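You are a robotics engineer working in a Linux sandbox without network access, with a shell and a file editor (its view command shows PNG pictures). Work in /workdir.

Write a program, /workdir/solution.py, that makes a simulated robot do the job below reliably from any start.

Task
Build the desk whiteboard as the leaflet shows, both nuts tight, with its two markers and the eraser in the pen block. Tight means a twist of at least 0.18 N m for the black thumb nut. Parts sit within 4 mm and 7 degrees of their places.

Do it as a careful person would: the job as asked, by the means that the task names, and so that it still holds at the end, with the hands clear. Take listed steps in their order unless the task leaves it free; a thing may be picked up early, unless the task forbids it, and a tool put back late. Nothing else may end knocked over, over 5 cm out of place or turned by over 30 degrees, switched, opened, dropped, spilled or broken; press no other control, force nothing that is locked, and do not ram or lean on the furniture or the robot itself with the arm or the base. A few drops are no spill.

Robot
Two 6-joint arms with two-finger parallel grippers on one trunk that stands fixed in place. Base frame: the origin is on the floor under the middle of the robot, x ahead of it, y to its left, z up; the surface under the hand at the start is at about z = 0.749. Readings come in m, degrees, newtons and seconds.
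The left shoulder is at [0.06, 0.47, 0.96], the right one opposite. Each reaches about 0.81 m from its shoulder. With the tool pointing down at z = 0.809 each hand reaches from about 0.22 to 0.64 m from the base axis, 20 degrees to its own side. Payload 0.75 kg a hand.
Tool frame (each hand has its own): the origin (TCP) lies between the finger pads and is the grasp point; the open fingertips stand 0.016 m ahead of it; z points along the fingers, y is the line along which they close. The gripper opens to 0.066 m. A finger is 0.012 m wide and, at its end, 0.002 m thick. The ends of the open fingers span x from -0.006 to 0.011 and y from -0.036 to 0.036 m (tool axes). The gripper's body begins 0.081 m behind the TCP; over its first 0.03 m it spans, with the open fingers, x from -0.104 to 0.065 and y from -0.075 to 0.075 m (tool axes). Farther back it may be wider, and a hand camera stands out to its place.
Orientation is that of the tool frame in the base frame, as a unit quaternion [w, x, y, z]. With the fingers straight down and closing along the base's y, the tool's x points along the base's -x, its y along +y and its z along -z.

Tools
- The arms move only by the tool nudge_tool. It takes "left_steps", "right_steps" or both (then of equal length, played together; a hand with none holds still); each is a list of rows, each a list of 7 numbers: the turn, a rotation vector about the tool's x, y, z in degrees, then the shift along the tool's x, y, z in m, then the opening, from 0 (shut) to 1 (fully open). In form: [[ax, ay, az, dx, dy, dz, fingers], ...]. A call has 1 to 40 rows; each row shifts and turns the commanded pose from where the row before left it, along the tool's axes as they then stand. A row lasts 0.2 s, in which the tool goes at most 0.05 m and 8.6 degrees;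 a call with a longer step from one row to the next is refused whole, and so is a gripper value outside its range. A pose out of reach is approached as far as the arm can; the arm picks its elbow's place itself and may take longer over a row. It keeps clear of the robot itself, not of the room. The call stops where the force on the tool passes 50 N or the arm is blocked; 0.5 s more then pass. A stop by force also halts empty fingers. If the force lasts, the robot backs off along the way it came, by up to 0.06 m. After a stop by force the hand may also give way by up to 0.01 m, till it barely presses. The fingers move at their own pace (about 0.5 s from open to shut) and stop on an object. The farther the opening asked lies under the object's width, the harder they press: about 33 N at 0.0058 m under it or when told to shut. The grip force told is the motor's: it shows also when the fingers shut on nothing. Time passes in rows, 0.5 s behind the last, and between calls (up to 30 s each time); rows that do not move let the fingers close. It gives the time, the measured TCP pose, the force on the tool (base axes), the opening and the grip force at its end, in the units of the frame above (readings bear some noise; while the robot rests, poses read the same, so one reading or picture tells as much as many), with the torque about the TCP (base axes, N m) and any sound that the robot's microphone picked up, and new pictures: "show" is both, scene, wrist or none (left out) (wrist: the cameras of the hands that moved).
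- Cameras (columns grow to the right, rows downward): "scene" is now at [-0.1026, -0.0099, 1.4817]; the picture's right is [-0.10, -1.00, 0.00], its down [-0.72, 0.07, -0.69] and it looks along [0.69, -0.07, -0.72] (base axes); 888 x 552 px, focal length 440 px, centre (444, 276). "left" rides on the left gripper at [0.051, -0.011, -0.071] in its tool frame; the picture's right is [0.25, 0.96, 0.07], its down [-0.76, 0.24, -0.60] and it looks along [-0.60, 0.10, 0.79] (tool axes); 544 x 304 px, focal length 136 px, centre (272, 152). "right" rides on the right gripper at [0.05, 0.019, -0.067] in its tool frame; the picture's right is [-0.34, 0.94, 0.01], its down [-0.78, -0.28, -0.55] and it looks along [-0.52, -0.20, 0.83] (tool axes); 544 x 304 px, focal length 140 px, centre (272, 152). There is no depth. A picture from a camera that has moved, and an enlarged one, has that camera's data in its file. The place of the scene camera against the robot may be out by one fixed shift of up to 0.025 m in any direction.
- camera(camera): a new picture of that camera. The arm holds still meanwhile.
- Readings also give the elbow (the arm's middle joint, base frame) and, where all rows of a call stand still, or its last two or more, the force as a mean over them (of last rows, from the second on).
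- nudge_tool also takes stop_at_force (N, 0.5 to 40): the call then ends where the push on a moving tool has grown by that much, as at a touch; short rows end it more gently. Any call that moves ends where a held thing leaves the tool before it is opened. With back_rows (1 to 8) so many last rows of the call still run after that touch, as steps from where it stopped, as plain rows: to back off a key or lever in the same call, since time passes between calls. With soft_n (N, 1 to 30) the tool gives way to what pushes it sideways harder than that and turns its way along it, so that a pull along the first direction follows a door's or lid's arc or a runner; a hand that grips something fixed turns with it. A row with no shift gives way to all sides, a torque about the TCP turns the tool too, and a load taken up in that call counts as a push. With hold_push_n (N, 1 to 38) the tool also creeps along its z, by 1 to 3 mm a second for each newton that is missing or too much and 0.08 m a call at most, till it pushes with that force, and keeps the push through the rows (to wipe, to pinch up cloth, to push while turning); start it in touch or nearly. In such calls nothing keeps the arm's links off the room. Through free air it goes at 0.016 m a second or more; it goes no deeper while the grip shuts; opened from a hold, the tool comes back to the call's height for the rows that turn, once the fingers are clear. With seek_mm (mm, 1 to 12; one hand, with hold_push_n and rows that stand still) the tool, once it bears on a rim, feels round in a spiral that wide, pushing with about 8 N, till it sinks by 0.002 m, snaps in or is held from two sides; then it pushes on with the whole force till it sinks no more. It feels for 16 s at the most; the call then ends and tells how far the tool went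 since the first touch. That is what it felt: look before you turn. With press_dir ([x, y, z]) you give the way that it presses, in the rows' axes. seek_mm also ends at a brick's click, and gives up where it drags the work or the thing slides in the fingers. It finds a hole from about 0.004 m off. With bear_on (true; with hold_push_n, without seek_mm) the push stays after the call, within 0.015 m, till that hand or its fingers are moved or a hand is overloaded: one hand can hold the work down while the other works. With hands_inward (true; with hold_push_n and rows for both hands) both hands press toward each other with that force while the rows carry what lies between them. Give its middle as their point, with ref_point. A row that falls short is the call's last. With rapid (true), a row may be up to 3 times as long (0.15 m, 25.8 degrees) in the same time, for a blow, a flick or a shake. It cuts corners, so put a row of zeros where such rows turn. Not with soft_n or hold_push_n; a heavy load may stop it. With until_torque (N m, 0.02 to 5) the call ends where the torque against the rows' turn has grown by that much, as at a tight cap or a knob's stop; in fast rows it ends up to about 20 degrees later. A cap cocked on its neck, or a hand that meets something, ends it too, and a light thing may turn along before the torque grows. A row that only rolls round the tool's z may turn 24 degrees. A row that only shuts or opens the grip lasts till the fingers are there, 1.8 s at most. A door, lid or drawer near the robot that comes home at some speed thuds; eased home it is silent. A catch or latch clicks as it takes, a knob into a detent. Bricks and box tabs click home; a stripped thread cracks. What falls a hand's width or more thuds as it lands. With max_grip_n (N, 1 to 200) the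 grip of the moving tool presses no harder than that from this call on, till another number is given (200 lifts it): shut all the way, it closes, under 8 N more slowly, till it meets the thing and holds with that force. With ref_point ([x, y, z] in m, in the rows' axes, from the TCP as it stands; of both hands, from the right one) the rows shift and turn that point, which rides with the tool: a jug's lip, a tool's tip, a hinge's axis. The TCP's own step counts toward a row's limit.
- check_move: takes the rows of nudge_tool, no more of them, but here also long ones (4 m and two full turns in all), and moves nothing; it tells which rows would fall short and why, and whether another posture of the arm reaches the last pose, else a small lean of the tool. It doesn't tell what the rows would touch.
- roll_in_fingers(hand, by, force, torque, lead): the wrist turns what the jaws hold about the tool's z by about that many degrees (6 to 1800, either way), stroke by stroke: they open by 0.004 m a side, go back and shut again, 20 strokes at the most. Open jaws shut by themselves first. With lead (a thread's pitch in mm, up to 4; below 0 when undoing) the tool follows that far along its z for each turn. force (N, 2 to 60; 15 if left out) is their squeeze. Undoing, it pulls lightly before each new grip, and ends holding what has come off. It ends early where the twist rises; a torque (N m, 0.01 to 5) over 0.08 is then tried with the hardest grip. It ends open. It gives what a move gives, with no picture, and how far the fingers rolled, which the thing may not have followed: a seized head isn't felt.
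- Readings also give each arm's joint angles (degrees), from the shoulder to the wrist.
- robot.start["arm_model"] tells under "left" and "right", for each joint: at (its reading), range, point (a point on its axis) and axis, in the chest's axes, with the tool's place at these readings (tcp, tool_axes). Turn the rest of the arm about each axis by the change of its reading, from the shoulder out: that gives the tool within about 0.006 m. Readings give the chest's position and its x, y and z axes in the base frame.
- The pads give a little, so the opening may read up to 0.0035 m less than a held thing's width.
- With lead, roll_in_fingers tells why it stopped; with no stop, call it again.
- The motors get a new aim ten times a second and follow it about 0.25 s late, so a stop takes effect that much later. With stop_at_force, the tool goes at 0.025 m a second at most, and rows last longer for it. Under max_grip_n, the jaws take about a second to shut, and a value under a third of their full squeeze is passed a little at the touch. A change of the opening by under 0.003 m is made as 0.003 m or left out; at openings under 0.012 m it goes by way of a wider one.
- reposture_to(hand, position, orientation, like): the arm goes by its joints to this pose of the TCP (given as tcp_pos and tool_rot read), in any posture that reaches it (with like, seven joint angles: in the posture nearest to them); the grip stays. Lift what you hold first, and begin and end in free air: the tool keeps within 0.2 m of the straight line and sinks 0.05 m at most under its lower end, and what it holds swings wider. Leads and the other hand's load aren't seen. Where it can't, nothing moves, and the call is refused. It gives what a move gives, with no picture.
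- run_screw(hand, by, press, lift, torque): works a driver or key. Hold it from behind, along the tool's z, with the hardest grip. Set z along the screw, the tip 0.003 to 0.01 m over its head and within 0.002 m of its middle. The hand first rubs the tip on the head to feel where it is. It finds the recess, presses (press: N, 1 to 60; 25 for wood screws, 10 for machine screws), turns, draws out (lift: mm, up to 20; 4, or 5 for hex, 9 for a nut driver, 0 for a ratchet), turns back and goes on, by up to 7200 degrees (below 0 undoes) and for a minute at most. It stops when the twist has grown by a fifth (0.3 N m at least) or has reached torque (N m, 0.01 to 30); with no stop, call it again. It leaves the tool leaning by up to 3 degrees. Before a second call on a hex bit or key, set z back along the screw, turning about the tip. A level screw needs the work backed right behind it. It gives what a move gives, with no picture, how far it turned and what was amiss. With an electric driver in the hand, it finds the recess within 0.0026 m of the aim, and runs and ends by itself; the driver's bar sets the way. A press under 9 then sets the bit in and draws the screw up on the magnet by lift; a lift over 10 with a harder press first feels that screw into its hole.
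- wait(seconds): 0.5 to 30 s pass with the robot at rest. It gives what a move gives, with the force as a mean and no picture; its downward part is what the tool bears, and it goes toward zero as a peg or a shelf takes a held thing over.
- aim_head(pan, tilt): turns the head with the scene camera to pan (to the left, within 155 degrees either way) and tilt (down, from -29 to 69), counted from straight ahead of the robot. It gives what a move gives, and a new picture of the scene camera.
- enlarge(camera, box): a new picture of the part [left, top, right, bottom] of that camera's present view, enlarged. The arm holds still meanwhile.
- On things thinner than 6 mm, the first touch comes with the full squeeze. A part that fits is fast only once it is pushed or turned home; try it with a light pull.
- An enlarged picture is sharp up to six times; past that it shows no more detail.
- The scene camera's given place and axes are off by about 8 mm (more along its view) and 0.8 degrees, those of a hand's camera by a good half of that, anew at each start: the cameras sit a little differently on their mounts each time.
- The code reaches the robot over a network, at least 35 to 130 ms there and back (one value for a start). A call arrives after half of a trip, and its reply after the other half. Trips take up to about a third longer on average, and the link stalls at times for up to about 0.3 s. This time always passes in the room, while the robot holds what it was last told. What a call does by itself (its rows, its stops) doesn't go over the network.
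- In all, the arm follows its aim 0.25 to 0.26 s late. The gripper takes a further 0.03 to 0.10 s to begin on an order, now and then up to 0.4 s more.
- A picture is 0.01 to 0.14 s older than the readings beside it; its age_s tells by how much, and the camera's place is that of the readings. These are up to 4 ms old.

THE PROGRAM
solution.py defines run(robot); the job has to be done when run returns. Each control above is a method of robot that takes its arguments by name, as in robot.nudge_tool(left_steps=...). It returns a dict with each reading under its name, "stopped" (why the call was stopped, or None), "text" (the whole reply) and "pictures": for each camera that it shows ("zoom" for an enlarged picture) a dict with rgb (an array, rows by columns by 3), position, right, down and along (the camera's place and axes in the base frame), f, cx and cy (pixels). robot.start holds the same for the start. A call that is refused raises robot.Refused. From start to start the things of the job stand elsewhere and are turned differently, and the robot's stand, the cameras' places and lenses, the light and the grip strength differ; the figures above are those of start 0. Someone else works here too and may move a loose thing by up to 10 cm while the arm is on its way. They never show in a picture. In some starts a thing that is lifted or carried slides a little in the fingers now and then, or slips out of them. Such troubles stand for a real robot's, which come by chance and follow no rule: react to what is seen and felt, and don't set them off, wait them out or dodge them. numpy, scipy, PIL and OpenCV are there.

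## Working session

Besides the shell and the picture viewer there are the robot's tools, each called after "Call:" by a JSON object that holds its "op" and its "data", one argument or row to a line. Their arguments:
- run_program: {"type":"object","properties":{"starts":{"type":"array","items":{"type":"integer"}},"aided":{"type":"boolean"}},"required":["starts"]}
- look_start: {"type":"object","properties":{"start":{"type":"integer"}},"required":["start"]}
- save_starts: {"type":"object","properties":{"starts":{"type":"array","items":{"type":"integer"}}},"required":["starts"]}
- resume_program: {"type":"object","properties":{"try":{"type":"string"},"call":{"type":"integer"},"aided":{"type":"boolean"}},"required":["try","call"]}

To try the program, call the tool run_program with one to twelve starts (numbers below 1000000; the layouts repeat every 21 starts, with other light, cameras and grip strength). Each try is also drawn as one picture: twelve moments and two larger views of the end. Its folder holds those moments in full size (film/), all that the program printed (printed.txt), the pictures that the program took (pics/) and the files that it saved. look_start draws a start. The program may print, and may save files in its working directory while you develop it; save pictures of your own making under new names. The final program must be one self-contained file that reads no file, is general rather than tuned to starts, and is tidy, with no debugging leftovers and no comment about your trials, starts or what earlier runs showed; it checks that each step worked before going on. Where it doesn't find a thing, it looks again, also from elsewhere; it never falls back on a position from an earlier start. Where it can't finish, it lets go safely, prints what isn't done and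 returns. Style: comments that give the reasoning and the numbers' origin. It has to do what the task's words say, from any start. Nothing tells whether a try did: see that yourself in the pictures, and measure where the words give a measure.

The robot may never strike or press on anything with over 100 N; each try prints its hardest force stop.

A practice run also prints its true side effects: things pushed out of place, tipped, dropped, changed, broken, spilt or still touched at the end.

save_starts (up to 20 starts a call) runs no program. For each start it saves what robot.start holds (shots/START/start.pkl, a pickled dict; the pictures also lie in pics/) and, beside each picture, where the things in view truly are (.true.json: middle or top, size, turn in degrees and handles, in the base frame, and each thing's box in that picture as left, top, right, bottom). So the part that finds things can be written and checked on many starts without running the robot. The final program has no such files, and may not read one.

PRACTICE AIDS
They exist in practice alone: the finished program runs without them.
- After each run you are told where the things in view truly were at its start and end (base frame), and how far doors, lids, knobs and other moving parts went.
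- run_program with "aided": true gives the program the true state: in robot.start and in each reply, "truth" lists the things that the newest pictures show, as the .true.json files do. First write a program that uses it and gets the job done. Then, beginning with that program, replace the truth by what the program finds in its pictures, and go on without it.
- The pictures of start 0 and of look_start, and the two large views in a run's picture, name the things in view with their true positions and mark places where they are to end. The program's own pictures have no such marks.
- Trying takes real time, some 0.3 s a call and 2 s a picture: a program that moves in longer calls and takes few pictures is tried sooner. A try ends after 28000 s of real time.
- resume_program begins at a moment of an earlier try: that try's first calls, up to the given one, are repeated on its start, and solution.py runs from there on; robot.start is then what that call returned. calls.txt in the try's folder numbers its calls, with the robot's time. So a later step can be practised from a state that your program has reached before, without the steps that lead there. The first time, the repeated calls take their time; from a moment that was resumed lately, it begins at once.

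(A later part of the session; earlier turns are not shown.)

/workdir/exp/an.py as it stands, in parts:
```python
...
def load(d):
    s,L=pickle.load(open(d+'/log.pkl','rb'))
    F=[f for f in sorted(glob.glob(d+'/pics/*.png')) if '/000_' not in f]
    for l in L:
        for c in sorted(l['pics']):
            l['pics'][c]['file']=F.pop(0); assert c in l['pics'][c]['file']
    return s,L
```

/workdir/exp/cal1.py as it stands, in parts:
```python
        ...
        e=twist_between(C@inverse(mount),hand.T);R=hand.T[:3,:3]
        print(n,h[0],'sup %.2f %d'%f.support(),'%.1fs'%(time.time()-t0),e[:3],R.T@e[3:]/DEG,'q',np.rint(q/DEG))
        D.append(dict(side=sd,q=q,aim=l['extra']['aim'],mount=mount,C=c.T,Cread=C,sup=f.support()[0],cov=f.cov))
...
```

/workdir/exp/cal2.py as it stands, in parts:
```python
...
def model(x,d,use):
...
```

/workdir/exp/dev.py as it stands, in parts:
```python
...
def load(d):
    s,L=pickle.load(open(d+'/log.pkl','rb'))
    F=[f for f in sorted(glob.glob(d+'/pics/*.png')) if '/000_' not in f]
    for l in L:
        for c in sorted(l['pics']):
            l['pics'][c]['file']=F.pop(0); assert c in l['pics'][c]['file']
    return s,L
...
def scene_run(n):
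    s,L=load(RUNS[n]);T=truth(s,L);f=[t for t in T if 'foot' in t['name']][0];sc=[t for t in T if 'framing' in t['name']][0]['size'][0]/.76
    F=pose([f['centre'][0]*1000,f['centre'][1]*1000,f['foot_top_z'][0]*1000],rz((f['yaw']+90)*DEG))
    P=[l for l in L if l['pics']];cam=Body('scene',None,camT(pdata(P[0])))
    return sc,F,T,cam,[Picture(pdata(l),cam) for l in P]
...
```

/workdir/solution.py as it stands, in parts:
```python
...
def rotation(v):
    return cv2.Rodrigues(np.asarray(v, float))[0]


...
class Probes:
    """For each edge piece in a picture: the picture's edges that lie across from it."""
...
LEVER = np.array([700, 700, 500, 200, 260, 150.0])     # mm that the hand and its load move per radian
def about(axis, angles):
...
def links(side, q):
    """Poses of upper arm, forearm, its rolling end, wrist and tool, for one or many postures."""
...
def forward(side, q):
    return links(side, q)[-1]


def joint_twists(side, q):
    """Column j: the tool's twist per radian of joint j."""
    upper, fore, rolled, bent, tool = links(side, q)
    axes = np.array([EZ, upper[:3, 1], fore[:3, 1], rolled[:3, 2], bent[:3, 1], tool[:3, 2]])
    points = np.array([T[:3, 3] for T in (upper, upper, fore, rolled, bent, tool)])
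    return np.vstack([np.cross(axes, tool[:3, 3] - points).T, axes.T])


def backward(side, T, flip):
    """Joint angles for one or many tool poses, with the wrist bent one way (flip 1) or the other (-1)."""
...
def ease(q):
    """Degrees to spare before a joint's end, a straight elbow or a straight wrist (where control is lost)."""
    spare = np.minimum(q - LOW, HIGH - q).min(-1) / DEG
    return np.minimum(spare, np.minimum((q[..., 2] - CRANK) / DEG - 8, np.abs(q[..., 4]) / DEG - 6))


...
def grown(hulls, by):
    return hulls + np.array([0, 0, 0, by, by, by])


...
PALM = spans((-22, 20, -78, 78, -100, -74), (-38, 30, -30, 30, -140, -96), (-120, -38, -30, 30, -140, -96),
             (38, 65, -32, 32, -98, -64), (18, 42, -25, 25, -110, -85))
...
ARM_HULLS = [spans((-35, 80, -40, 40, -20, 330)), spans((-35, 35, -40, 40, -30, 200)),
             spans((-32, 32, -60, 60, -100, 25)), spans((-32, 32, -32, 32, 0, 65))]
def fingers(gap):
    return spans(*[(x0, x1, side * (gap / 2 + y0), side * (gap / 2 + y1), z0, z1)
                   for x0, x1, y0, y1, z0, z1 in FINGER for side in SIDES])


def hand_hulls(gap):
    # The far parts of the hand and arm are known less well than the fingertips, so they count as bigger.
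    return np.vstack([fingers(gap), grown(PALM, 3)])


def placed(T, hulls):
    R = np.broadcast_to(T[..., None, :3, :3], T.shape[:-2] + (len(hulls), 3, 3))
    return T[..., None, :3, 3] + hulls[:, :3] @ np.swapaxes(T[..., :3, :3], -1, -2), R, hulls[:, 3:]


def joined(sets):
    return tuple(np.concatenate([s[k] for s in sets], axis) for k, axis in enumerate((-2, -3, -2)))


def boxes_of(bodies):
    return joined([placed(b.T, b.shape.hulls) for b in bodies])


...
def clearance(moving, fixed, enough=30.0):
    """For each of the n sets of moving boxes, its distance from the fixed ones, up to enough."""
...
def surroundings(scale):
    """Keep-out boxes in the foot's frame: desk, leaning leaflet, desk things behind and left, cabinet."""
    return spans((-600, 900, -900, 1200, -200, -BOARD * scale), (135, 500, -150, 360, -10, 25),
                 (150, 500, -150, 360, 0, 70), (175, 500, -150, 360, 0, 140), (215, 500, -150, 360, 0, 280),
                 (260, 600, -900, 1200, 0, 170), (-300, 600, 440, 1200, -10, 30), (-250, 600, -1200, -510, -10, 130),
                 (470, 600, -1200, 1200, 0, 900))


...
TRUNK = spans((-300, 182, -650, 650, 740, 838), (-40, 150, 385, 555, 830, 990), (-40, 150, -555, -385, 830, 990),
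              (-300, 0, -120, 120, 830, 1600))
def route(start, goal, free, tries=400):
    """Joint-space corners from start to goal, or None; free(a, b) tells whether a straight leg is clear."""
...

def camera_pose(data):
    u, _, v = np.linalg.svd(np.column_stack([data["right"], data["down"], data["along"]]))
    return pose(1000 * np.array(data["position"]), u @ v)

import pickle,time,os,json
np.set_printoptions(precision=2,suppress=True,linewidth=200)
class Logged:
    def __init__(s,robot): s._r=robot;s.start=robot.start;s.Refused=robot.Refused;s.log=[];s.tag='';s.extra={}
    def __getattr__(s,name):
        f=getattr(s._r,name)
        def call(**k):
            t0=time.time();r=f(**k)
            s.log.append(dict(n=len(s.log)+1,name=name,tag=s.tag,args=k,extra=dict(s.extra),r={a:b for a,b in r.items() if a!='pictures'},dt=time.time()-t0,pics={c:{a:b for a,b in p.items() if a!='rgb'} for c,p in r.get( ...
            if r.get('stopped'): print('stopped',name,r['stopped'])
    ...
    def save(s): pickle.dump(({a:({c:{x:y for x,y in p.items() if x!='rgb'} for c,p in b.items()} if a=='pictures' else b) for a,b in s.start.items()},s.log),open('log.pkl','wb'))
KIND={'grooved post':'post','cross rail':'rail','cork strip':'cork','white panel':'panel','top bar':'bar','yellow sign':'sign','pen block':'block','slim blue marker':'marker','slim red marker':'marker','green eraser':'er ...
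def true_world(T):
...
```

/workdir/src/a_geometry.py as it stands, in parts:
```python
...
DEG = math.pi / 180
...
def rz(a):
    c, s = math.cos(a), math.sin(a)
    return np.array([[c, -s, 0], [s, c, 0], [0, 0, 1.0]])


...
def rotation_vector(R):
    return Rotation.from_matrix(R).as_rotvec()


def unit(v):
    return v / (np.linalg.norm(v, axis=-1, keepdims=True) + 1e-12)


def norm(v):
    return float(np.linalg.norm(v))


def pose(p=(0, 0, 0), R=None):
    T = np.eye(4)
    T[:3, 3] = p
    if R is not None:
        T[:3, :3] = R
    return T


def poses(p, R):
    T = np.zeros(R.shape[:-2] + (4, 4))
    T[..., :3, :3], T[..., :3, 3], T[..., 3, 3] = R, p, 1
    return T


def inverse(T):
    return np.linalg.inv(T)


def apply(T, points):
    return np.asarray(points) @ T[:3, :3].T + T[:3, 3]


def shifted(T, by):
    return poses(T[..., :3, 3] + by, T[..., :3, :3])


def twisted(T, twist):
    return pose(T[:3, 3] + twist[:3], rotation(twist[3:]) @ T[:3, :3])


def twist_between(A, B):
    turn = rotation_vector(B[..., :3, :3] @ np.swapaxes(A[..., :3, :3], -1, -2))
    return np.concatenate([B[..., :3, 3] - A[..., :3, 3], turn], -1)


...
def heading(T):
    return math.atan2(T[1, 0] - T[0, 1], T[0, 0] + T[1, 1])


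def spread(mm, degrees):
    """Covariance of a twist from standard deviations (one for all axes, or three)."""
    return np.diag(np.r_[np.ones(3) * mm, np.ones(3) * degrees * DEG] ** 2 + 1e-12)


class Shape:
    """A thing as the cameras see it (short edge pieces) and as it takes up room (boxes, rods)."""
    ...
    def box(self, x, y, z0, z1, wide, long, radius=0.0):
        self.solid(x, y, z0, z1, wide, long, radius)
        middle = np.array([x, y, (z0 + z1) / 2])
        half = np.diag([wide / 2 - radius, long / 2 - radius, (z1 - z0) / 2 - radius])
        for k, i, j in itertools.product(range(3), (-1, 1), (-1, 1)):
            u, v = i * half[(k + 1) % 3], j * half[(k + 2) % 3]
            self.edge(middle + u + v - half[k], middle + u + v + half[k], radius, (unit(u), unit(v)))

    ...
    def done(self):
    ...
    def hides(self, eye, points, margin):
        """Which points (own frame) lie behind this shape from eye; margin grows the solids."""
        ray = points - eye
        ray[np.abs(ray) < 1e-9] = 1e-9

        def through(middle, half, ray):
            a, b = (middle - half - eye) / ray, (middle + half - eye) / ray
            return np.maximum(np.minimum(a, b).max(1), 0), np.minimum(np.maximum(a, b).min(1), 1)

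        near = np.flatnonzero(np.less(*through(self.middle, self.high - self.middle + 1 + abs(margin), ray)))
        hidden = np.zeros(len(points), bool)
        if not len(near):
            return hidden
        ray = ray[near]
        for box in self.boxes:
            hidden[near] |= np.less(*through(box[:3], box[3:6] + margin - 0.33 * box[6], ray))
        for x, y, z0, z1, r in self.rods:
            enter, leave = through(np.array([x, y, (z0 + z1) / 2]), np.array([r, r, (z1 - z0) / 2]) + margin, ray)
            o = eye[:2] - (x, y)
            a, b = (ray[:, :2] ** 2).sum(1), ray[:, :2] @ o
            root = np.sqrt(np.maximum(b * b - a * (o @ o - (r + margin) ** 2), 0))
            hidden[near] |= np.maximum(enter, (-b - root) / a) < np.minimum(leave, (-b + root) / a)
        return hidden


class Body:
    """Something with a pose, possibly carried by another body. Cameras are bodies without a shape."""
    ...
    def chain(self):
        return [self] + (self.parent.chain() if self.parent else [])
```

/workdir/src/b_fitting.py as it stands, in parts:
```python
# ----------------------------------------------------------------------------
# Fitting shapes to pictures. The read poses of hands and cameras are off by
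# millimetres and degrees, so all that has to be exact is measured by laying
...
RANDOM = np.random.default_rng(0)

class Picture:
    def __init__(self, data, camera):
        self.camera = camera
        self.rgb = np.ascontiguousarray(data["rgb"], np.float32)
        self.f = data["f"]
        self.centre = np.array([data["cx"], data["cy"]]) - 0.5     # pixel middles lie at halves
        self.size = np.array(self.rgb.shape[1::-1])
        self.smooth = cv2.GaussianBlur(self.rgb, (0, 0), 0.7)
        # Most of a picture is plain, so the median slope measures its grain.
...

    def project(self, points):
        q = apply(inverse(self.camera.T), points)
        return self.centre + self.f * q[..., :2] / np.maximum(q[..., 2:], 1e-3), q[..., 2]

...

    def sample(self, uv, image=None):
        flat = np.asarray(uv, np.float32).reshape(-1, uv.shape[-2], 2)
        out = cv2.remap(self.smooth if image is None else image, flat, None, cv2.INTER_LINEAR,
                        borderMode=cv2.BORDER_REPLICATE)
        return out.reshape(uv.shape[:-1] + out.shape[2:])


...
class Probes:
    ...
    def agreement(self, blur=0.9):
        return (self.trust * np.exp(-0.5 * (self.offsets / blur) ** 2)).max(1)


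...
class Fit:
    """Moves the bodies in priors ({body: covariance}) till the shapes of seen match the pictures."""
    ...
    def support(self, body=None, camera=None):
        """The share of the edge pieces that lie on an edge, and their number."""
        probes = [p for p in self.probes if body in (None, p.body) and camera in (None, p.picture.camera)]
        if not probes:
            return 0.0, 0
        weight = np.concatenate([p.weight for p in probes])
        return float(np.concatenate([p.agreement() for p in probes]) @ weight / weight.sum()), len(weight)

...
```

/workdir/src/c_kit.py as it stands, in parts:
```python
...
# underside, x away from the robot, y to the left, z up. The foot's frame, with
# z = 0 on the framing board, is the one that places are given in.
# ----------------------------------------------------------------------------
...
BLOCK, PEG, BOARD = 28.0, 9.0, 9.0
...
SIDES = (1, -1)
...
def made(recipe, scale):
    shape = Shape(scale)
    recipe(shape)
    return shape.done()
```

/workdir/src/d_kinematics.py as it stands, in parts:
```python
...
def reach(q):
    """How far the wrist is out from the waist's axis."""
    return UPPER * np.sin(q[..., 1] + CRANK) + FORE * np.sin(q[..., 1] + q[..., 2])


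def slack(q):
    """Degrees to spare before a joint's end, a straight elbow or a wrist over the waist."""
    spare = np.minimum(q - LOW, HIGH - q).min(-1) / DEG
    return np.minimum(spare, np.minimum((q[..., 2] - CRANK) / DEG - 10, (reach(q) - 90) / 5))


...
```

```bash
cd /workdir
cat > src/e_arm.py <<'EOF'


OPEN = 66.0
# Friction holds each joint this far behind its command, and the shoulder sags by about
# 0.45 degrees at 450 mm of reach (both from command against reading, over many moves).
BAND = np.array([0.14, 0.68, 0.33, 0.2, 0.15, 0.18]) * DEG
SAG = np.array([0, 0.001, 0, 0, 0, 0]) * DEG


class Setback(Exception):
    """A step did not work; the caller may try it another way."""


class Arm:
    """One arm: its command, its readings and where its hand truly is."""

    def __init__(self, robot, name):
        self.robot, self.name = robot, name
        self.side = 1 if name == "left" else -1
        self.nominal = pose((60, 470 * self.side, 960))
        self.base = self.root = self.nominal      # calibrated shoulder; the same, trimmed for the place at hand
        self.zero = np.zeros(6)                   # true joint angles less the read ones
        self.aim = self.from_readings(robot.start["arm_model"][name]["at"])
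        self.wish, self.drive, self.bias = self.aim, np.zeros(6), np.zeros(6)
        self.opening, self.load, self.lost_track = OPEN, None, False
        self.hand = Body(name + " hand")
        self.note(robot.start)
        data = robot.start["pictures"][name]
        self.mount = inverse(forward(self.nominal, self.aim)) @ camera_pose(data)
        self.camera = Camera(name, data, self.mount, self.hand)

    @property
    def q(self):
        return self.read + self.zero

    @property
    def planned(self):
        return self.wish + self.zero

    @property
    def flip(self):
        return 1 if self.planned[4] > 0 else -1

    def from_readings(self, angles):
        return np.array(angles)[[0, 1, 3, 4, 5, 6]] * np.array([-self.side, 1, 1, -self.side, 1, -self.side]) * DEG

    def to_readings(self, q):
        angles = q / DEG * np.array([-self.side, 1, 1, -self.side, 1, -self.side])
        return np.insert(angles, 2, 0).tolist()

    def note(self, reply):
        # Joints read to 0.1 degrees (1 mm at the hand), the tool's place to 0.1 mm: use both.
        q = self.from_readings(reply[self.name + "_joint angles"])
        w, x, y, z = reply[self.name + "_tool_rot"]
        told = pose(1000 * np.array(reply[self.name + "_tcp_pos"]), Rotation.from_quat([x, y, z, w]).as_matrix())
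        J, weight = joint_twists(self.nominal, q), 1 / np.r_[[0.1] * 3, [0.06 * DEG] * 3] ** 2
        miss = twist_between(forward(self.nominal, q), told)
        self.read = q + np.linalg.solve((J.T * weight) @ J + np.eye(6) / (0.04 * DEG) ** 2, J.T @ (weight * miss))
        self.gap = 1000 * reply[self.name + "_finger_gap"]
        self.force = np.array(reply[self.name + "_ft_force"])
        self.torque = np.array(reply[self.name + "_ft_torque"])
        self.place_hand()

    def place_hand(self):
        self.hand.T = forward(self.root, self.q)

    def trim(self):
        """Take over a hand pose that pictures have corrected, for the moves close by."""
        self.root = self.hand.T @ inverse(forward(self.root, self.q)) @ self.root

    def posture(self, T):
        return backward(self.root, T, self.flip)

    def send(self, aims, **options):
        """One row of nudge_tool for each aim, or more where a step is too long for one."""
        steps, last = [], self.aim
        for aim in aims:
            step = twist_between(forward(self.nominal, last), forward(self.nominal, aim))
            n = 1 + int(max(norm(step[:3]) / 49, norm(step[3:]) / (8.4 * DEG)))
            steps += [last + (aim - last) * (k + 1) / n for k in range(n)]
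            last = aim
        for first in range(0, len(steps), 40):
            path = forward(self.nominal, np.array([self.aim] + steps[first:first + 40]))
            rows = [np.r_[rotation_vector(S[:3, :3]) / DEG, S[:3, 3] / 1000, self.opening / OPEN].tolist()
                    for S in inverse(path[:-1]) @ path[1:]]
            reply = self.robot.nudge_tool(**{self.name + "_steps": rows}, **options)
            self.aim = steps[first:first + 40][-1]
            self.note(reply)
            if reply["stopped"]:
                # The command now stands somewhere near the hand; only a move to a given pose makes it known again.
                self.aim = self.wish = self.read
                self.lost_track = True
                raise Setback(f"the {self.name} arm was stopped: {reply['stopped']}")

    def aim_for(self, q):
        """The command that brings the joints to q next, against friction and sag."""
        wish = q - self.zero
        self.drive = np.clip(self.drive + (wish - self.wish) / (0.2 * DEG), -1, 1)
        self.wish = wish
        return wish + BAND * self.drive - SAG * reach(wish) - self.bias

    def follow(self, postures, learn=0.0, **options):
        """Go through these postures, one a row. In free air, learn a share of what is missed at the end."""
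        self.send([self.aim_for(q) for q in postures], **options)
        self.bias = self.bias + learn * np.clip(self.read - self.wish, -1.5 * DEG, 1.5 * DEG)

    def leg(self, a, b, pace):
        """Postures along a straight leg in joint space; pace 1 is a row's limit."""
        t = np.linspace(0, 1, 41)
        T = forward(self.root, a + t[:, None] * (b - a))
        step = twist_between(T[:-1], T[1:])
        rows = np.maximum(np.linalg.norm(step[:, :3], axis=1) / 47, np.linalg.norm(step[:, 3:], axis=1) / (8 * DEG))
        rows = np.r_[0, np.cumsum(np.maximum(rows, np.abs(b - a).max() / 40 / (14 * DEG)))]
        return [a + s * (b - a) for s in np.interp(eased(rows[-1] / pace) * rows[-1], rows, t)]

    def line(self, goal, step=8.0, start=None):
        """Postures along a straight line of the tool, at about so many mm a row."""
        start = forward(self.root, self.planned) if start is None else start
        way = twist_between(start, goal)
        postures = [self.posture(twisted(start, s * way)) for s in eased((norm(way[:3]) + 200 * norm(way[3:])) / step)]
        if np.abs(np.diff([self.posture(start)] + postures, axis=0)).max() > 25 * DEG:
            raise Setback(f"the {self.name} arm can't follow a straight line here")
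        return postures

    def reposture(self, q):
        aim = self.aim_for(q)
        T = forward(self.nominal, aim)
        x, y, z, w = Rotation.from_matrix(T[:3, :3]).as_quat().tolist()
        self.note(self.robot.reposture_to(hand=self.name, position=(T[:3, 3] / 1000).tolist(),
                                          orientation=[w, x, y, z], like=self.to_readings(aim)))
        self.aim, self.lost_track = aim, False

    def travel(self, corners, pace):
        # Rows leave the posture to the arm, which may choose another one where the wrist passes
        # straight (the two rolls then share an axis). That stretch is made by the joints.
        rows = []
        for a, b in zip(corners, corners[1:]):
            if a[4] * b[4] < 0:
                before, after = (a + np.clip((k * np.sign(a[4]) * 12 * DEG - a[4]) / (b[4] - a[4]), 0, 1) * (b - a)
                                 for k in SIDES)
                self.follow(rows + self.leg(a, before, pace))
                self.reposture(after)
                rows, a = [], after
            rows += self.leg(a, b, pace)
        self.follow(rows, 0.3)

    def grip(self, opening, **options):
        self.opening = float(np.clip(opening, 0, OPEN))
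        self.send([self.aim] * 2, **options)


def eased(rows):
    """Shares of a way for about that many rows at full speed, with a soft start and end."""
    n = int(math.ceil(rows + 1.2))
    speed = np.minimum(1, np.minimum(np.arange(n) + 1, n - np.arange(n)) / 2.5)
    return np.cumsum(speed) / speed.sum()
EOF
python3 - <<'EOF'
s=open('/workdir/src/b_fitting.py').read()
a=s.index('class Picture:');b=s.index('    def project(self, points):')
s=s[:a]+'''def camera_pose(data):
    u, _, v = np.linalg.svd(np.column_stack([data["right"], data["down"], data["along"]]))
    return pose(1000 * np.array(data["position"]), u @ v)


class Lens:
    def __init__(self, data, camera):
        self.camera = camera
        self.f = data["f"]
        self.centre = np.array([data["cx"], data["cy"]]) - 0.5     # pixel middles lie at halves
        self.size = np.array(data["rgb"].shape[1::-1])

'''+s[b:]
s=s.replace('''    def sample(self, uv, image=None):''','''
class Camera(Body):
    def __init__(self, name, data, T, parent):
        super().__init__(name, None, T, parent)
        self.lens = Lens(data, self)


class Picture(Lens):
    def __init__(self, data, camera):
        super().__init__(data, camera)
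        self.rgb = np.ascontiguousarray(data["rgb"], np.float32)
        self.smooth = cv2.GaussianBlur(self.rgb, (0, 0), 0.7)
        # Most of a picture is plain, so the median slope measures its grain.
        slope = np.linalg.norm(self.smooth[::3, 2:] - self.smooth[::3, :-2], axis=2)
        self.grain = float(np.median(slope)) + 0.5

    def sample(self, uv, image=None):''')
open('/workdir/src/b_fitting.py','w').write(s)
EOF
cat > src/f_cell.py <<'EOF'


# ----------------------------------------------------------------------------
# The cell: arms, cameras and parts in one model. All that rests on the desk,
# and the scene camera too, is placed against the foot; the calibration says
# where that is for the arms.
# ----------------------------------------------------------------------------
class Calibration:
    """Foot pose, scale and each arm's errors, from where the cameras saw themselves against the foot."""

    # Per arm: the joints' zeros, the camera on its bracket and the shoulder's place.
    ARM = np.r_[np.array([1.2, 0.5, 0.4, 3, 1.5, 3]) * DEG, [4] * 3, [0.4 * DEG] * 3, [1.5] * 3]
    # Foot place, yaw and scale come first; the task gives the desk's height to 1 cm.
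    DOUBT = np.r_[300, 300, 10, 0.5, 0.05, ARM, ARM]
    UNMODELLED = spread(0.45, 0.13)

    def __init__(self, cell):
        self.cell, self.sights = cell, []
        self.told_eye = cell.eye.T
        self.begin = np.r_[cell.foot.T[:2, 3], 749 + BOARD, heading(cell.foot.T), 0.97, np.zeros(30)]
        self.x = self.begin.copy()
        self.solve()

    def of_arm(self, x, arm):
        part = x[5:20] if arm.side > 0 else x[20:]
        return part[:6], twisted(arm.mount, part[6:12]), shifted(arm.nominal, part[12:])

    def misses(self, x, sights):
        def in_room(T):
            return pose(x[:3], rz(x[3])) @ poses(T[..., :3, 3] * x[4], T[..., :3, :3])

        out = np.zeros((len(sights) + 1, 6))
        out[-1] = twist_between(in_room(self.unscaled(self.cell.eye.T)), self.told_eye)
        for arm in self.cell.arms:
            own = [k for k, sight in enumerate(sights) if sight[0] is arm]
            if own:
                zero, mount, base = self.of_arm(x, arm)
                seen = in_room(np.array([sights[k][2] for k in own])) @ inverse(mount)
                out[own] = twist_between(seen, forward(base, np.array([sights[k][1] for k in own]) + zero))
        return out

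    def slopes(self, sights):
        here = self.misses(self.x, sights)
        steps = 1e-4 * self.DOUBT
        return here, np.stack([self.misses(self.x + step, sights) - here for step in np.diag(steps)], -1) / steps

    def unscaled(self, T):
        local = inverse(self.cell.foot.T) @ T
        return pose(local[:3, 3] / self.cell.scale, local[:3, :3])

    def sight(self, arm, cov):
        return arm, arm.read, self.unscaled(arm.camera.T), np.linalg.inv(cov + self.UNMODELLED)

    def solve(self):
        # The scene camera's told place: 8 mm and 0.8 degrees off, and shifted by up to 25 mm.
        weights = np.array([s[3] for s in self.sights] + [np.linalg.inv(spread(15, 0.8))])
        for n in range(7):
            miss, J = self.slopes(self.sights)
            # A picture that was matched wrongly must not count: weigh down what stays far off.
            size = np.einsum("ni,nij,nj->n", miss, weights, miss)
            W = weights / (1 + size / (20 * 10 ** max(0, 4 - n)))[:, None, None]
            self.cov = np.linalg.inv(np.einsum("nia,nib->ab", J, W @ J) + np.diag(self.DOUBT ** -2.0))
            self.x -= self.cov @ (np.einsum("nia,nij,nj->a", J, W, miss) + (self.x - self.begin) / self.DOUBT ** 2)
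        self.cell.foot.T = pose(self.x[:3], rz(self.x[3]))
        self.cell.rescale(self.x[4])
        for arm in self.cell.arms:
            arm.zero, arm.camera.local, arm.base = self.of_arm(self.x.copy(), arm)
            arm.root = arm.base
            arm.place_hand()

    def doubt(self, arm):
        """Covariance of that hand's pose against the foot."""
        J = self.slopes([self.sight(arm, 0)])[1][0]
        return J @ self.cov @ J.T + self.UNMODELLED


def block_of(hulls):
    shape = Shape()
    shape.boxes = np.column_stack([hulls, np.zeros(len(hulls))])
    return shape.done()


class Cell:
    LINK_SHAPES = [block_of(hulls) for hulls in ARM_HULLS]

    def __init__(self, robot):
        self.robot, self.scale = robot, 0.97
        self.arms = [Arm(robot, "left"), Arm(robot, "right")]
        self.foot = Part("foot", foot_shape, self.scale)
        self.board = Part("framing board", board_shape, self.scale, self.foot)
        data = robot.start["pictures"]["scene"]
        self.eye = Camera("scene", data, camera_pose(data), self.foot)
        self.parts, self.calibration = [], None

    def other(self, arm):
        return self.arms[arm is self.arms[0]]

    def things(self):
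        return [self.foot, self.board] + [p for p in self.parts if p.found]

    def resting(self):
        return [b for b in self.things() if self.foot in b.chain()]

    def rescale(self, scale):
        for body in self.parts + [self.eye]:
            if body.parent is self.foot:
                body.local = pose(body.local[:3, 3] * scale / self.scale, body.local[:3, :3])
        for body in self.parts + [self.foot, self.board]:
            body.shape = made(body.recipe, scale)
        self.scale = scale

    def spot(self, x, y, z):
        return apply(self.foot.T, self.scale * np.array([x, y, z], float))

    # Seeing.

    def occluders(self):
        robot = []
        for arm in self.arms:
            *frames, tool = links(arm.root, arm.q)
            robot += [Body("link", shape, T, margin=4) for shape, T in zip(self.LINK_SHAPES, frames)]
            robot.append(Body("hand", block_of(np.vstack([fingers(arm.gap), PALM])), None, arm.hand, 0.5))
        return self.things() + robot

    def snap(self, camera, points=None, most=6.0, border=12):
        """A picture, enlarged at most so many times, that just takes in these points."""
        lens = camera.lens
        if points is not None:
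            uv = np.clip(lens.project(np.reshape(points, (-1, 3)))[0], 0, lens.size)
            zoom = min(most, (lens.size / (np.ptp(uv, axis=0) + 2 * border)).min())
            if zoom > 1.15:
                half = lens.size / zoom / 2
                middle = np.clip((uv.min(0) + uv.max(0)) / 2, half, lens.size - half)
                reply = self.robot.enlarge(camera=camera.name, box=np.r_[middle - half, middle + half].tolist())
                return Picture(reply["pictures"]["zoom"], camera)
        return Picture(self.robot.camera(camera=camera.name)["pictures"][camera.name], camera)

    def sight(self, arm, wide=None):
        """Find the hand against the things on the desk, and let the calibration learn from it."""
        doubt = 2 * self.calibration.doubt(arm) + spread(1, 0.3)
        pictures, things, others = [wide or self.snap(arm.camera)], self.resting(), self.occluders()
        fit = Fit(pictures, things, others, {arm.hand: doubt}, tries=60 if doubt[0, 0] > 30 else 12, spacing=6)
        if fit.support()[1] > 60:
            points = np.vstack([p.points for p in fit.probes])
            nearest = np.argsort(np.linalg.norm(points - arm.camera.T[:3, 3], axis=1))[:len(points) // 2]
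            pictures.append(self.snap(arm.camera, np.median(points[nearest], axis=0), 1.8))
            fit = Fit(pictures, things, others, {arm.hand: spread(2, 0.5)}, tries=4, spacing=7)
            good = fit.support()[0] > 0.52
            self.robot.fitlog("sight", fit, pictures, str(twist_between(forward(arm.root, arm.q), arm.hand.T) * [1, 1, 1, 57, 57, 57]))  #DEV
            if good:
                self.calibration.sights.append(self.calibration.sight(arm, 4 * fit.cov))
                self.calibration.solve()
                return pictures
        arm.place_hand()
        return None

    # Moving.

    def obstacles(self, arm=None, without=()):
        """All that stands in an arm's way; with arm None, the other arm is left out."""
        sets = [boxes_of([b for b in self.resting() if b not in without]),
                placed(self.foot.T, surroundings(self.scale)), placed(np.eye(4), TRUNK)]
        if arm:
            other = self.other(arm)
            sets.append(arm_boxes(other.root, other.q, other.gap, other.load if other.load not in without else None, 4))
        return joined(sets)

    def go(self, arm, goal, margin=28.0, pace=0.85):
        """Free travel to a posture. Close to its ends the way may be as narrow as they are."""
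        arm.root = arm.base
        arm.place_hand()
        if arm.lost_track:
            arm.reposture(arm.q)
        start, fixed = arm.planned, self.obstacles(arm)
        gap = arm.gap if arm.load else max(arm.gap, arm.opening)

        def room(q):
            return clearance(arm_boxes(arm.root, q, gap, arm.load), fixed, margin + 1)

        ends = np.array([start, goal])
        narrow = np.minimum(room(ends), margin) * 0.9 - 0.5
        least = min(0, slack(ends).min() - 1)

        def free(a, b):
            q = a + np.linspace(0, 1, int(np.abs(b - a) @ LEVER / 22) + 2)[:, None] * (b - a)
            away = np.linalg.norm((q[:, None] - ends) * LEVER, axis=2)
            need = np.minimum(margin, (narrow + 0.15 * away).min(1))
            return (slack(q).min() >= least and (room(q[::4]) >= need[::4]).all() and (room(q) >= need).all()
                    and own_room(q, arm.load).min() > 0)

        corners = route(start, goal, free)
        if corners is None:
            raise Setback(f"the {arm.name} arm has no free way")
        arm.bias = arm.bias * math.exp(-norm((goal - start) * LEVER) / 400)
        arm.travel(corners, pace * (0.7 if arm.load else 1))

    def park(self, arm):
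        # Out to its side, where it hides nothing from the scene camera and leaves the desk to the other arm.
        q = np.array([12 * arm.side, -20, 100, 0, 75, 0]) * DEG
        if arm.flip < 0:
            q[3:5] = math.copysign(150 * DEG, arm.planned[3]), -q[4]
        q[5] = np.clip(arm.planned[5], -2.5, 2.5)
        if norm((q - arm.planned) * LEVER) > 60:
            self.go(arm, q)

    def viewpoints(self, arm, targets, distances, margin, count=400):
        """Random postures from which the hand's camera looks down on one of the targets."""
        target = np.reshape(targets, (-1, 3))[RANDOM.integers(np.size(targets) // 3, size=count)]
        R = (about(2, RANDOM.uniform(-math.pi, math.pi, count)) @ about(1, RANDOM.uniform(95, 180, count) * DEG)
             @ about(2, RANDOM.uniform(-math.pi, math.pi, count)))
        # The fingers fill the bottom of the picture, so the target is put a little over its middle.
        sight = R @ arm.mount[:3, :3] @ unit(np.array([0, -0.3, 1]))
        T = poses(target - RANDOM.uniform(*distances, (count, 1)) * sight - R @ arm.mount[:3, 3], R)
        q = np.vstack([backward(arm.base, T[sight[:, 2] < -0.6], flip) for flip in SIDES])
        q = q[ease(q) > 5]
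        q = q[own_room(q) > 5]
        return q[clearance(arm_boxes(arm.base, q, OPEN, arm.load), self.obstacles(arm), margin + 1) > margin]

    def tour(self, arm, each_view):
        """Look at the board from postures that differ widely, till the arm's errors are known."""
        targets = [self.spot(x, arm.side * y, 0) for x in (-110, -50, 10) for y in (-20, 80, 180, 260)]
        been, good = [], 0
        for _ in range(18):
            margin = 35 + 45 / (1 + good) ** 2
            q = self.viewpoints(arm, targets, (170, 280), margin, 900)
            way = np.abs(q - arm.planned).max(1) + 0.5 * (q[:, 4] * arm.flip < 0)
            news = np.linalg.norm((q[:, None] - np.array(been)) * [2, 2, 1.5, 0.8, 1, 0.6], axis=2).min(1) if been else 0
            been.append(q[np.argmax(np.minimum(news, 2.2) - 0.5 * way)])
            self.go(arm, been[-1], margin - 5)
            pictures = self.sight(arm)
            if pictures:
                good += 1
                each_view(pictures)
            if good == 10:
                return self.park(arm)
        raise Setback(f"the {arm.name} hand's camera does not make out the board")


def arm_boxes(root, q, gap, load=None, more=0.0):
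    *frames, tool = links(root, q)
    sets = [placed(T, grown(hulls, 8 + more)) for T, hulls in zip(frames[1:], ARM_HULLS[1:])]
    sets.append(placed(tool, grown(hand_hulls(gap), more)))
    if load:
        sets.append(placed(tool @ load.local, load.shape.hulls))
    return joined(sets)


def own_room(q, load=None):
    """Distance of the gripper's body and its load from the arm's own forearm and upper arm."""
    upper, fore, rolled, _, tool = links(np.eye(4), q)
    room = 30.0
    for frame, hulls in ((upper, ARM_HULLS[0]), (fore, ARM_HULLS[1]), (rolled, grown(ARM_HULLS[2], -12))):
        T = inverse(frame) @ tool
        sets = [placed(T, PALM[[0, 2, 3]])] + ([placed(T @ load.local, grown(load.shape.hulls, 8))] if load else [])
        room = np.minimum(room, clearance(joined(sets), placed(np.eye(4), hulls)))
    return room
EOF
cat >> src/c_kit.py <<'EOF'


class Part(Body):
    def __init__(self, name, recipe, scale, parent=None):
        super().__init__(name, made(recipe, scale), None, parent)
        self.recipe, self.found, self.built = recipe, False, False
EOF
python3 - <<'EOF'
s=open('/workdir/src/a_geometry.py').read()
s=s.replace('''        for box in self.boxes:
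            hidden[near] |= np.less(*through(box[:3], box[3:6] + margin - 0.33 * box[6], ray))
''','''        for box in self.boxes:
            if (np.abs(eye - box[:3]) > box[3:6] + 8).any():     # a camera's own housing hides nothing from it
                hidden[near] |= np.less(*through(box[:3], box[3:6] + margin - 0.33 * box[6], ray))
''')
open('/workdir/src/a_geometry.py','w').write(s)
EOF
cat > x.sh <<'EOF'
cat src/[a-i]_*.py exp/devrun.py exp/$1.py > solution.py
python3 -c "import ast;ast.parse(open('solution.py').read())"
EOF
cat > exp/devrun.py <<'EOF'

import pickle,time,os,json,sys,traceback
np.set_printoptions(precision=2,suppress=True,linewidth=200)
def draw(fit,pic,k=1,gamma=0.7):
    im=np.clip(255*(pic.rgb[...,::-1]/255.)**gamma,0,255).astype(np.uint8);im=cv2.resize(im,None,fx=k,fy=k,interpolation=cv2.INTER_CUBIC)
    for p in (fit.probes if fit else []):
        if p.picture is pic:
            for uv,a in zip(p.uv,p.agreement()):
                cv2.circle(im,tuple(int(x) for x in np.rint(((uv+.5)*k-.5)*8)),8,(0,255,0) if a>.5 else (0,200,255) if a>.2 else (0,0,255),-1,cv2.LINE_AA,3)
    return im
def tw(A,B): return twist_between(A,B)*[1,1,1,1/DEG,1/DEG,1/DEG]
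class Logged:
    def __init__(s,robot):
        s._r=robot;s.start=robot.start;s.Refused=robot.Refused;s.log=[];s.tag='';s.extra={};s.out=open('out.txt','w');s.t=0;s.truth=[];s.t0=time.time();s.base=0;s.cell=None
        os.makedirs('fit',exist_ok=True)
    def say(s,*a):
        print('[%d t%.0f w%.0f c%.0f]'%(s.base+len(s.log),s.t,time.time()-s.t0,time.process_time()),*a,file=s.out);s.out.flush()
    def fitlog(s,tag,fit,pics,text=''):
        if fit: s.say('  fit',tag,'sup %.2f %d'%fit.support(),text)
        ims=[draw(fit,p) for p in pics];ims=[cv2.resize(i,(700,int(700*i.shape[0]/i.shape[1])),interpolation=cv2.INTER_AREA if i.shape[1]>700 else cv2.INTER_CUBIC) for i in ims]
        G=np.zeros((436*((len(ims)+1)//2),1400 if len(ims)>1 else 700,3),np.uint8)
        for k,i in enumerate(ims): G[k//2*436:k//2*436+min(436,i.shape[0]),k%2*700:k%2*700+700]=i[:436]
        cv2.imwrite('fit/%04d_%s.jpg'%(s.base+len(s.log),tag.replace(' ','_')),G,[cv2.IMWRITE_JPEG_QUALITY,85])
    def __getattr__(s,name):
        f=getattr(s._r,name)
        def call(**k):
            t0=time.time();r=f(**k);s.t=r.get('t',s.t);s.last=r
            s.log.append(dict(n=s.base+len(s.log)+1,name=name,tag=s.tag,args=k,extra=dict(s.extra),r={a:b for a,b in r.items() if a!='pictures'},dt=time.time()-t0,pics={c:{a:b for a,b in p.items() if a!='rgb'} for c,p in r.get('pictures',{}).items()}))
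            if r.get('truth'): s.truth=r['truth']
            odd=[l for l in r['text'].split('\n') if l and not l.startswith(('t:','left_','right_','chest','head pan','left joints','right joints','taken')) and 'of its own' not in l]
            if odd: s.say('  !!',name,odd)
            return r
        return call
    def save(s): pickle.dump(({a:({c:{x:y for x,y in p.items() if x!='rgb'} for c,p in b.items()} if a=='pictures' else b) for a,b in s.start.items()},s.log),open('log.pkl','wb'))
    def checkpoint(s,cell,tag):
        class P(pickle.Pickler):
            def persistent_id(_,o):
                if o is s: return 'robot'
                n=getattr(o,'__name__',None) if callable(o) else None
                if isinstance(n,str) and globals().get(n) is o and getattr(o,'__module__',None)==Body.__module__: return n
        P(open('state_%s_%d.pkl'%(tag.replace(' ','_'),s.base+len(s.log)),'wb')).dump(cell);s.save()
    def restore(s,path):
        class U(pickle.Unpickler):
            def persistent_load(_,n): return s if n=='robot' else globals()[n]
        s.base=int(path.split('_')[-1][:-4]);return U(open(path,'rb')).load()
KIND={'grooved post':'post','cross rail':'rail','cork strip':'cork','white panel':'panel','top bar':'bar','yellow sign':'sign','pen block':'block','slim blue marker':'marker','slim red marker':'marker','green eraser':'eraser','black thumb nut':'nut'}
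def true_pose(t):
    return pose([t['centre'][0]*1e3,t['centre'][1]*1e3,t['foot_top_z'][0]*1e3],rz((t['yaw']+(-90 if 'post' in t['name'] else 90))*DEG))
def cheat(cell,T):
    f=[t for t in T if 'foot' in t['name']][0];sc=[t for t in T if 'framing' in t['name']][0]['size'][0]/.76
    E=cell.eye.T;cell.rescale(sc);cell.foot.T=true_pose(f);cell.eye.T=E
    for t in T:
        if t['name'] in KIND and t['tilt']<2:
            k=KIND[t['name']];p=Part(t['name'].replace('slim ','') if k=='marker' else k,globals()[k+'_shape'],sc,cell.foot);p.T=true_pose(t);p.found=True;cell.parts.append(p)
def aided_start(R):
    c=Cell(R);cheat(c,R.start['truth'])
    for a in c.arms: c.park(a)
    F=c.foot.T;r=R.aim_head(pan=math.degrees(math.atan2(F[1,3],F[0,3]+100)),tilt=45);c.eye.T=camera_pose(r['pictures']['scene'])
    c.parts=[];cheat(c,r['truth'])
    B=c.things();p=c.snap(c.eye,c.spot(-60,0,30),1.7)
    Fit([p],B,B,{c.eye:spread(15,1.2)},tries=24)
    P=[c.snap(c.eye,c.spot(-60,y,30),3) for y in (200,-200)];f=Fit(P,B,B,{c.eye:spread(3,.3)})
    for b in B[2:]: Fit(P,[b],B,{b:spread([1,1,.05],[.1,.1,.6])},tries=4)
    f=Fit(P,B,B,{c.eye:spread(3,.3)});R.fitlog('scene',f,P)
    c.calibration=Calibration(c);R.say('foot vs truth',tw(F,c.foot.T),c.scale)
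    for a in c.arms: c.tour(a,lambda p:None);R.say('foot vs truth',tw(F,c.foot.T),c.scale,'zero',a.zero/DEG,'sd',np.sqrt(np.diag(c.calibration.doubt(a)))*[1,1,1,57,57,57])
    R.checkpoint(c,'cal');return c
def run(robot):
    R=Logged(robot)
    try: main(R)
    except Exception: R.say(traceback.format_exc());print(traceback.format_exc()[-600:])
    R.save()
EOF
sed -i 's/\[a-h\]/[a-i]/' exp/dev.py
cat > exp/e8.py <<'EOF'
def main(R):
    c=aided_start(R)
EOF
sh x.sh e8
```

```text
(no output)
```

Call:
{"op": "run_program", "data": {
  "starts": [5,8],
  "aided": true
}}

```text
start 5: the program ran to its end; ended at 8 s after 3 calls; force stops 0; side effects: none; picture: runs/013_start5/film.png
truly, at the start (base frame, m): grooved post middle [0.592, 0.334, 0.859], turned 176.0 degrees; grooved post middle [0.513, 0.339, 0.859], turned 174.0 degrees; cross rail middle [0.488, 0.292, 0.768], turned 180.0 degrees; cork strip middle [0.461, -0.273, 0.768], turned -164.0 degrees; cross rail middle [0.486, 0.232, 0.768], turned 1.0 degrees; white panel middle [0.451, -0.337, 0.803], turned 176.0 degrees; top bar middle [0.497, 0.182, 0.767], turned -169.0 degrees; yellow sign middle [0.52, -0.297, 0.769], turned 175.0 degrees; pen block middle [0.316, 0.042, 0.765], turned -95.0 degrees; slim blue marker middle [0.369, 0.348, 0.81], turned 80.0 degrees; slim red marker middle [0.434, 0.344, 0.81], turned -84.0 degrees; green eraser middle [0.4, -0.131, 0.767], turned -31.0 degrees; black thumb nut middle [0.48, -0.228, 0.758], turned 9.0 degrees; black thumb nut middle [0.43, 0.092, 0.758], turned 130.0 degrees; framing board middle [0.471, -0.006, 0.76], turned -94.0 degrees; memo board foot middle [0.531, -0.009, 0.772], turned -94.0 degrees
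truly, at the end (base frame, m): grooved post middle [0.592, 0.334, 0.859], turned 176.0 degrees; grooved post middle [0.513, 0.339, 0.859], turned 174.0 degrees; cross rail middle [0.488, 0.292, 0.768], turned 180.0 degrees; cork strip middle [0.461, -0.273, 0.768], turned -164.0 degrees; cross rail middle [0.486, 0.232, 0.768], turned 1.0 degrees; white panel middle [0.451, -0.337, 0.803], turned 176.0 degrees; top bar middle [0.497, 0.182, 0.767], turned -169.0 degrees; yellow sign middle [0.52, -0.297, 0.769], turned 175.0 degrees; pen block middle [0.316, 0.042, 0.765], turned -95.0 degrees; slim blue marker middle [0.369, 0.348, 0.81], turned 80.0 degrees; slim red marker middle [0.434, 0.344, 0.81], turned -84.0 degrees; green eraser middle [0.4, -0.131, 0.767], turned -31.0 degrees; black thumb nut middle [0.48, -0.228, 0.758], turned 9.0 degrees; black thumb nut middle [0.43, 0.092, 0.758], turned 130.0 degrees
Traceback (most recent call last):
  File "solution.py", line 1246, in run
    try: main(R)
         ~~~~^^^
  File "solution.py", line 1250, in main
    c=aided_start(R)
  File "solution.py", line 1235, in aided_start
    c.parts=[];cheat(c,r['truth'])
               ~~~~~^^^^^^^^^^^^^^
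  File "solution.py", line 1226, in cheat
    f=[t for t in T if 'foot' in t['name']][0];sc=[t for t in T if 'framing' in t['name']][0]['size'][0]/.76
      ~~~~~~~~~~~~~~~~~~~~~~~~~~~~~~~~~~~~~^^^
IndexError: list index out of range

start 8: the program ran to its end; ended at 7 s after 3 calls; force stops 0; side effects: none; picture: runs/013_start8/film.png
truly, at the start (base frame, m): grooved post middle [0.511, 0.18, 0.866], turned 174.0 degrees; grooved post middle [0.432, 0.188, 0.866], turned 174.0 degrees; cross rail middle [0.406, 0.13, 0.774], turned 163.0 degrees; cork strip middle [0.351, -0.426, 0.774], turned 174.0 degrees; cross rail middle [0.408, 0.083, 0.774], turned -9.0 degrees; white panel middle [0.344, -0.491, 0.809], turned 174.0 degrees; top bar middle [0.409, 0.022, 0.773], turned 179.0 degrees; yellow sign middle [0.33, -0.097, 0.775], turned -86.0 degrees; pen block middle [0.281, -0.123, 0.771], turned 84.0 degrees; slim blue marker middle [0.352, 0.196, 0.817], turned -72.0 degrees; slim red marker middle [0.288, 0.202, 0.817], turned 151.0 degrees; green eraser middle [0.292, -0.374, 0.773], turned -43.0 degrees; black thumb nut middle [0.514, -0.28, 0.764], turned 138.0 degrees; black thumb nut middle [0.318, -0.222, 0.764], turned -16.0 degrees; memo board foot middle [0.437, -0.164, 0.778], turned -96.0 degrees; framing board middle [0.377, -0.158, 0.766], turned -96.0 degrees
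truly, at the end (base frame, m): grooved post middle [0.511, 0.18, 0.866], turned 174.0 degrees; grooved post middle [0.432, 0.188, 0.866], turned 174.0 degrees; cross rail middle [0.406, 0.13, 0.774], turned 163.0 degrees; cork strip middle [0.351, -0.426, 0.774], turned 174.0 degrees; cross rail middle [0.408, 0.083, 0.774], turned -9.0 degrees; white panel middle [0.344, -0.491, 0.809], turned 174.0 degrees; top bar middle [0.409, 0.022, 0.773], turned 179.0 degrees; yellow sign middle [0.33, -0.097, 0.775], turned -86.0 degrees; pen block middle [0.281, -0.123, 0.771], turned 84.0 degrees; slim blue marker middle [0.352, 0.196, 0.817], turned -72.0 degrees; slim red marker middle [0.288, 0.202, 0.817], turned 151.0 degrees; green eraser middle [0.292, -0.374, 0.773], turned -43.0 degrees; black thumb nut middle [0.514, -0.28, 0.764], turned 138.0 degrees; black thumb nut middle [0.318, -0.222, 0.764], turned -16.0 degrees; plus key middle [0.624, 0.592, 0.764], slid to -0.0 (shut 0.0, open 0.002); equals key middle [0.617, 0.62, 0.764], slid to -0.0 (shut 0.0, open 0.002)
truly, parts that move: plus key slides from 0 (shut) to 2 (open) mm: -0 at the start, -0 to -0 on the way, -0 at the end; equals key slides from 0 (shut) to 2 (open) mm: -0 at the start, -0 to -0 on the way, -0 at the end
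Traceback (most recent call last):
  File "solution.py", line 1246, in run
    try: main(R)
         ~~~~^^^
  File "solution.py", line 1250, in main
    c=aided_start(R)
  File "solution.py", line 1235, in aided_start
    c.parts=[];cheat(c,r['truth'])
               ~~~~~^^^^^^^^^^^^^^
  File "solution.py", line 1226, in cheat
    f=[t for t in T if 'foot' in t['name']][0];sc=[t for t in T if 'framing' in t['name']][0]['size'][0]/.76
      ~~~~~~~~~~~~~~~~~~~~~~~~~~~~~~~~~~~~~^^^
IndexError: list index out of range
```

```bash
cd /workdir && export OMP_NUM_THREADS=1 && python3 - <<'EOF'
s=open('exp/devrun.py').read()
s=s.replace("c.parts=[];cheat(c,r['truth'])","c.parts=[];cheat(c,R.start['truth']+[t for t in r['truth'] if not any(t['name']==u['name'] and norm(np.subtract(t['centre'],u['centre']))<.01 for u in R.start['truth'])])")
open('exp/devrun.py','w').write(s)
EOF
cat > exp/mock.py <<'EOF'
# kinematic stand-in: python3 exp/mock.py START  (runs solution.py with blind fits)
import sys,os,pickle,glob
n=int(sys.argv[1]);os.makedirs('/tmp/mock%d'%n,exist_ok=True);os.chdir('/tmp/mock%d'%n)
exec(compile(open('/workdir/solution.py').read(),'/workdir/solution.py','exec'))
MOCK=True
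S=pickle.load(open('/workdir/shots/%d/start.pkl'%n,'rb'))
s0,L0=pickle.load(open(glob.glob('/workdir/runs/00[89]_start%d'%n)[0]+'/log.pkl','rb'));TR=[]
for r in [s0]+[l['r'] for l in L0]:
    for t in r.get('truth',[]):
        if 'size' in t and not any(t['name']==u['name'] and t['centre']==u['centre'] for u in TR): TR.append(t)
S['truth']=TR
class Mock:
    class Refused(Exception): pass
    def __init__(s):
        s.start=S;s.A={k:Arm(s,k) for k in ('left','right')};s.q={k:a.aim for k,a in s.A.items()};s.g={k:.066 for k in s.A};s.t=0;s.r=dict(s.q)
    def rep(s,**k):
        r=dict(stopped=None,text='',t=s.t,truth=TR,pictures={});r.update(k)
        for h,a in s.A.items():
            T=forward(a.nominal,s.r[h]);x,y,z,w=Rotation.from_matrix(T[:3,:3]).as_quat()
            r.update({h+'_tcp_pos':T[:3,3]/1e3,h+'_tool_rot':[w,x,y,z],h+'_joint angles':a.to_readings(s.r[h]),h+'_finger_gap':s.g[h],h+'_ft_force':[0,0,0],h+'_ft_torque':[0,0,0]})
        return r
    def to(s,h,q): s.q[h]=q;m=q+SAG*reach(q);s.r[h]=np.clip(s.r[h],m-BAND,m+BAND)
    def nudge_tool(s,**k):
        for h,a in s.A.items():
            for r in k.get(h+'_steps',[]):
                assert norm(r[:3])<8.6 and norm(r[3:6])<.05 and 0<=r[6]<=1,r
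                s.to(h,backward(a.nominal,forward(a.nominal,s.q[h])@pose(np.array(r[3:6])*1e3,rotation(np.array(r[:3])*DEG)),np.sign(s.q[h][4])));s.t+=.2
                s.g[h]=max(r[6]*.066,WIDTH.get(h,0)/1e3)
        s.t+=.6;return s.rep()
    def reposture_to(s,hand,position,orientation,like): s.to(hand,s.A[hand].from_readings(like));s.t+=1.5;return s.rep()
    def aim_head(s,**k): return s.rep(pictures=S['pictures'])
    def wait(s,seconds): s.t+=seconds;return s.rep()
    def camera(s,camera): return dict(text='',pictures={camera:S['pictures'][camera]})
    def enlarge(s,camera,box):
        p=dict(S['pictures'][camera]);z=p['rgb'].shape[1]/(box[2]-box[0]);p.update(f=p['f']*z,cx=(p['cx']-box[0])*z,cy=(p['cy']-box[1])*z);return dict(text='',pictures={'zoom':p})
WIDTH={}
def _search(self,reach): self.offsets=np.zeros((len(self.uv),5));self.trust=np.full((len(self.uv),5),.75)
Probes.search=_search
Logged.fitlog=lambda s,tag,fit,pics,text='':s.say('  fit',tag,fit and fit.support(),text)
Logged.checkpoint=lambda *a:None
if os.path.exists('/workdir/exp/mockx.py'): exec(open('/workdir/exp/mockx.py').read())
run(Mock())
EOF
sh x.sh e8; time python3 exp/mock.py 5; cut -c1-200 /tmp/mock5/out.txt
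```

```text
[6 t6 w1 c1]   fit scene (0.75, 2005) 
[6 t6 w1 c1] foot vs truth [-7.46  0.06  7.49  0.    0.   -0.  ] 0.9791146660638226
[9 t10 w1 c2]   fit sight (0.7500000000000001, 881) [0. 0. 0. 0. 0. 0.]
[12 t14 w2 c2]   fit sight (0.7500000000000002, 707) [0. 0. 0. 0. 0. 0.]
[15 t18 w2 c3]   fit sight (0.7500000000000001, 726) [0. 0. 0. 0. 0. 0.]
[18 t22 w3 c3]   fit sight (0.7500000000000003, 768) [0. 0. 0. 0. 0. 0.]
[21 t26 w3 c4]   fit sight (0.7500000000000001, 678) [0. 0. 0. 0. 0. 0.]
[26 t30 w4 c4]   fit sight (0.7499999999999998, 586) [0. 0. 0. 0. 0. 0.]
[29 t33 w4 c5]   fit sight (0.7500000000000001, 723) [0. 0. 0. 0. 0. 0.]
[32 t38 w5 c5]   fit sight (0.7499999999999999, 534) [0. 0. 0. 0. 0. 0.]
[35 t40 w5 c5]   fit sight (0.7499999999999999, 561) [0. 0. 0. 0. 0. 0.]
[38 t42 w6 c6]   fit sight (0.7500000000000002, 752) [0. 0. 0. 0. 0. 0.]
[39 t44 w6 c6] foot vs truth [-7.46  0.06  7.49  0.    0.   -0.  ] 0.9791146660637913 zero [-0. -0. -0.  0.  0. -0.] sd [0.76 0.89 0.92 0.15 0.15 0.14]
[42 t47 w6 c7]   fit sight (0.7500000000000001, 679) [0. 0. 0. 0. 0. 0.]
[45 t49 w7 c7]   fit sight (0.7499999999999998, 665) [0. 0. 0. 0. 0. 0.]
[48 t54 w7 c8]   fit sight (0.7499999999999998, 701) [0. 0. 0. 0. 0. 0.]
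[51 t57 w8 c8]   fit sight (0.75, 626) [0. 0. 0. 0. 0. 0.]
[54 t59 w8 c8]   fit sight (0.7499999999999997, 488) [0. 0. 0. 0. 0. 0.]
[57 t62 w9 c9]   fit sight (0.7499999999999997, 698) [0. 0. 0. 0. 0. 0.]
[62 t66 w9 c10]   fit sight (0.7499999999999998, 684) [0. 0. 0. 0. 0. 0.]
[65 t69 w10 c10]   fit sight (0.7500000000000001, 529) [0. 0. 0. 0. 0. 0.]
[68 t71 w10 c11]   fit sight (0.7499999999999993, 495) [0. 0. 0. 0. 0. 0.]
[71 t74 w11 c11]   fit sight (0.75, 546) [0. 0. 0. 0. 0. 0.]
[72 t79 w11 c11] foot vs truth [-7.46  0.06  7.49  0.    0.   -0.  ] 0.9791146660637898 zero [ 0.  0. -0. -0. -0. -0.] sd [0.98 1.   0.69 0.14 0.15 0.14]
real	0m11.246s
user	0m11.138s
sys	0m0.104s
```

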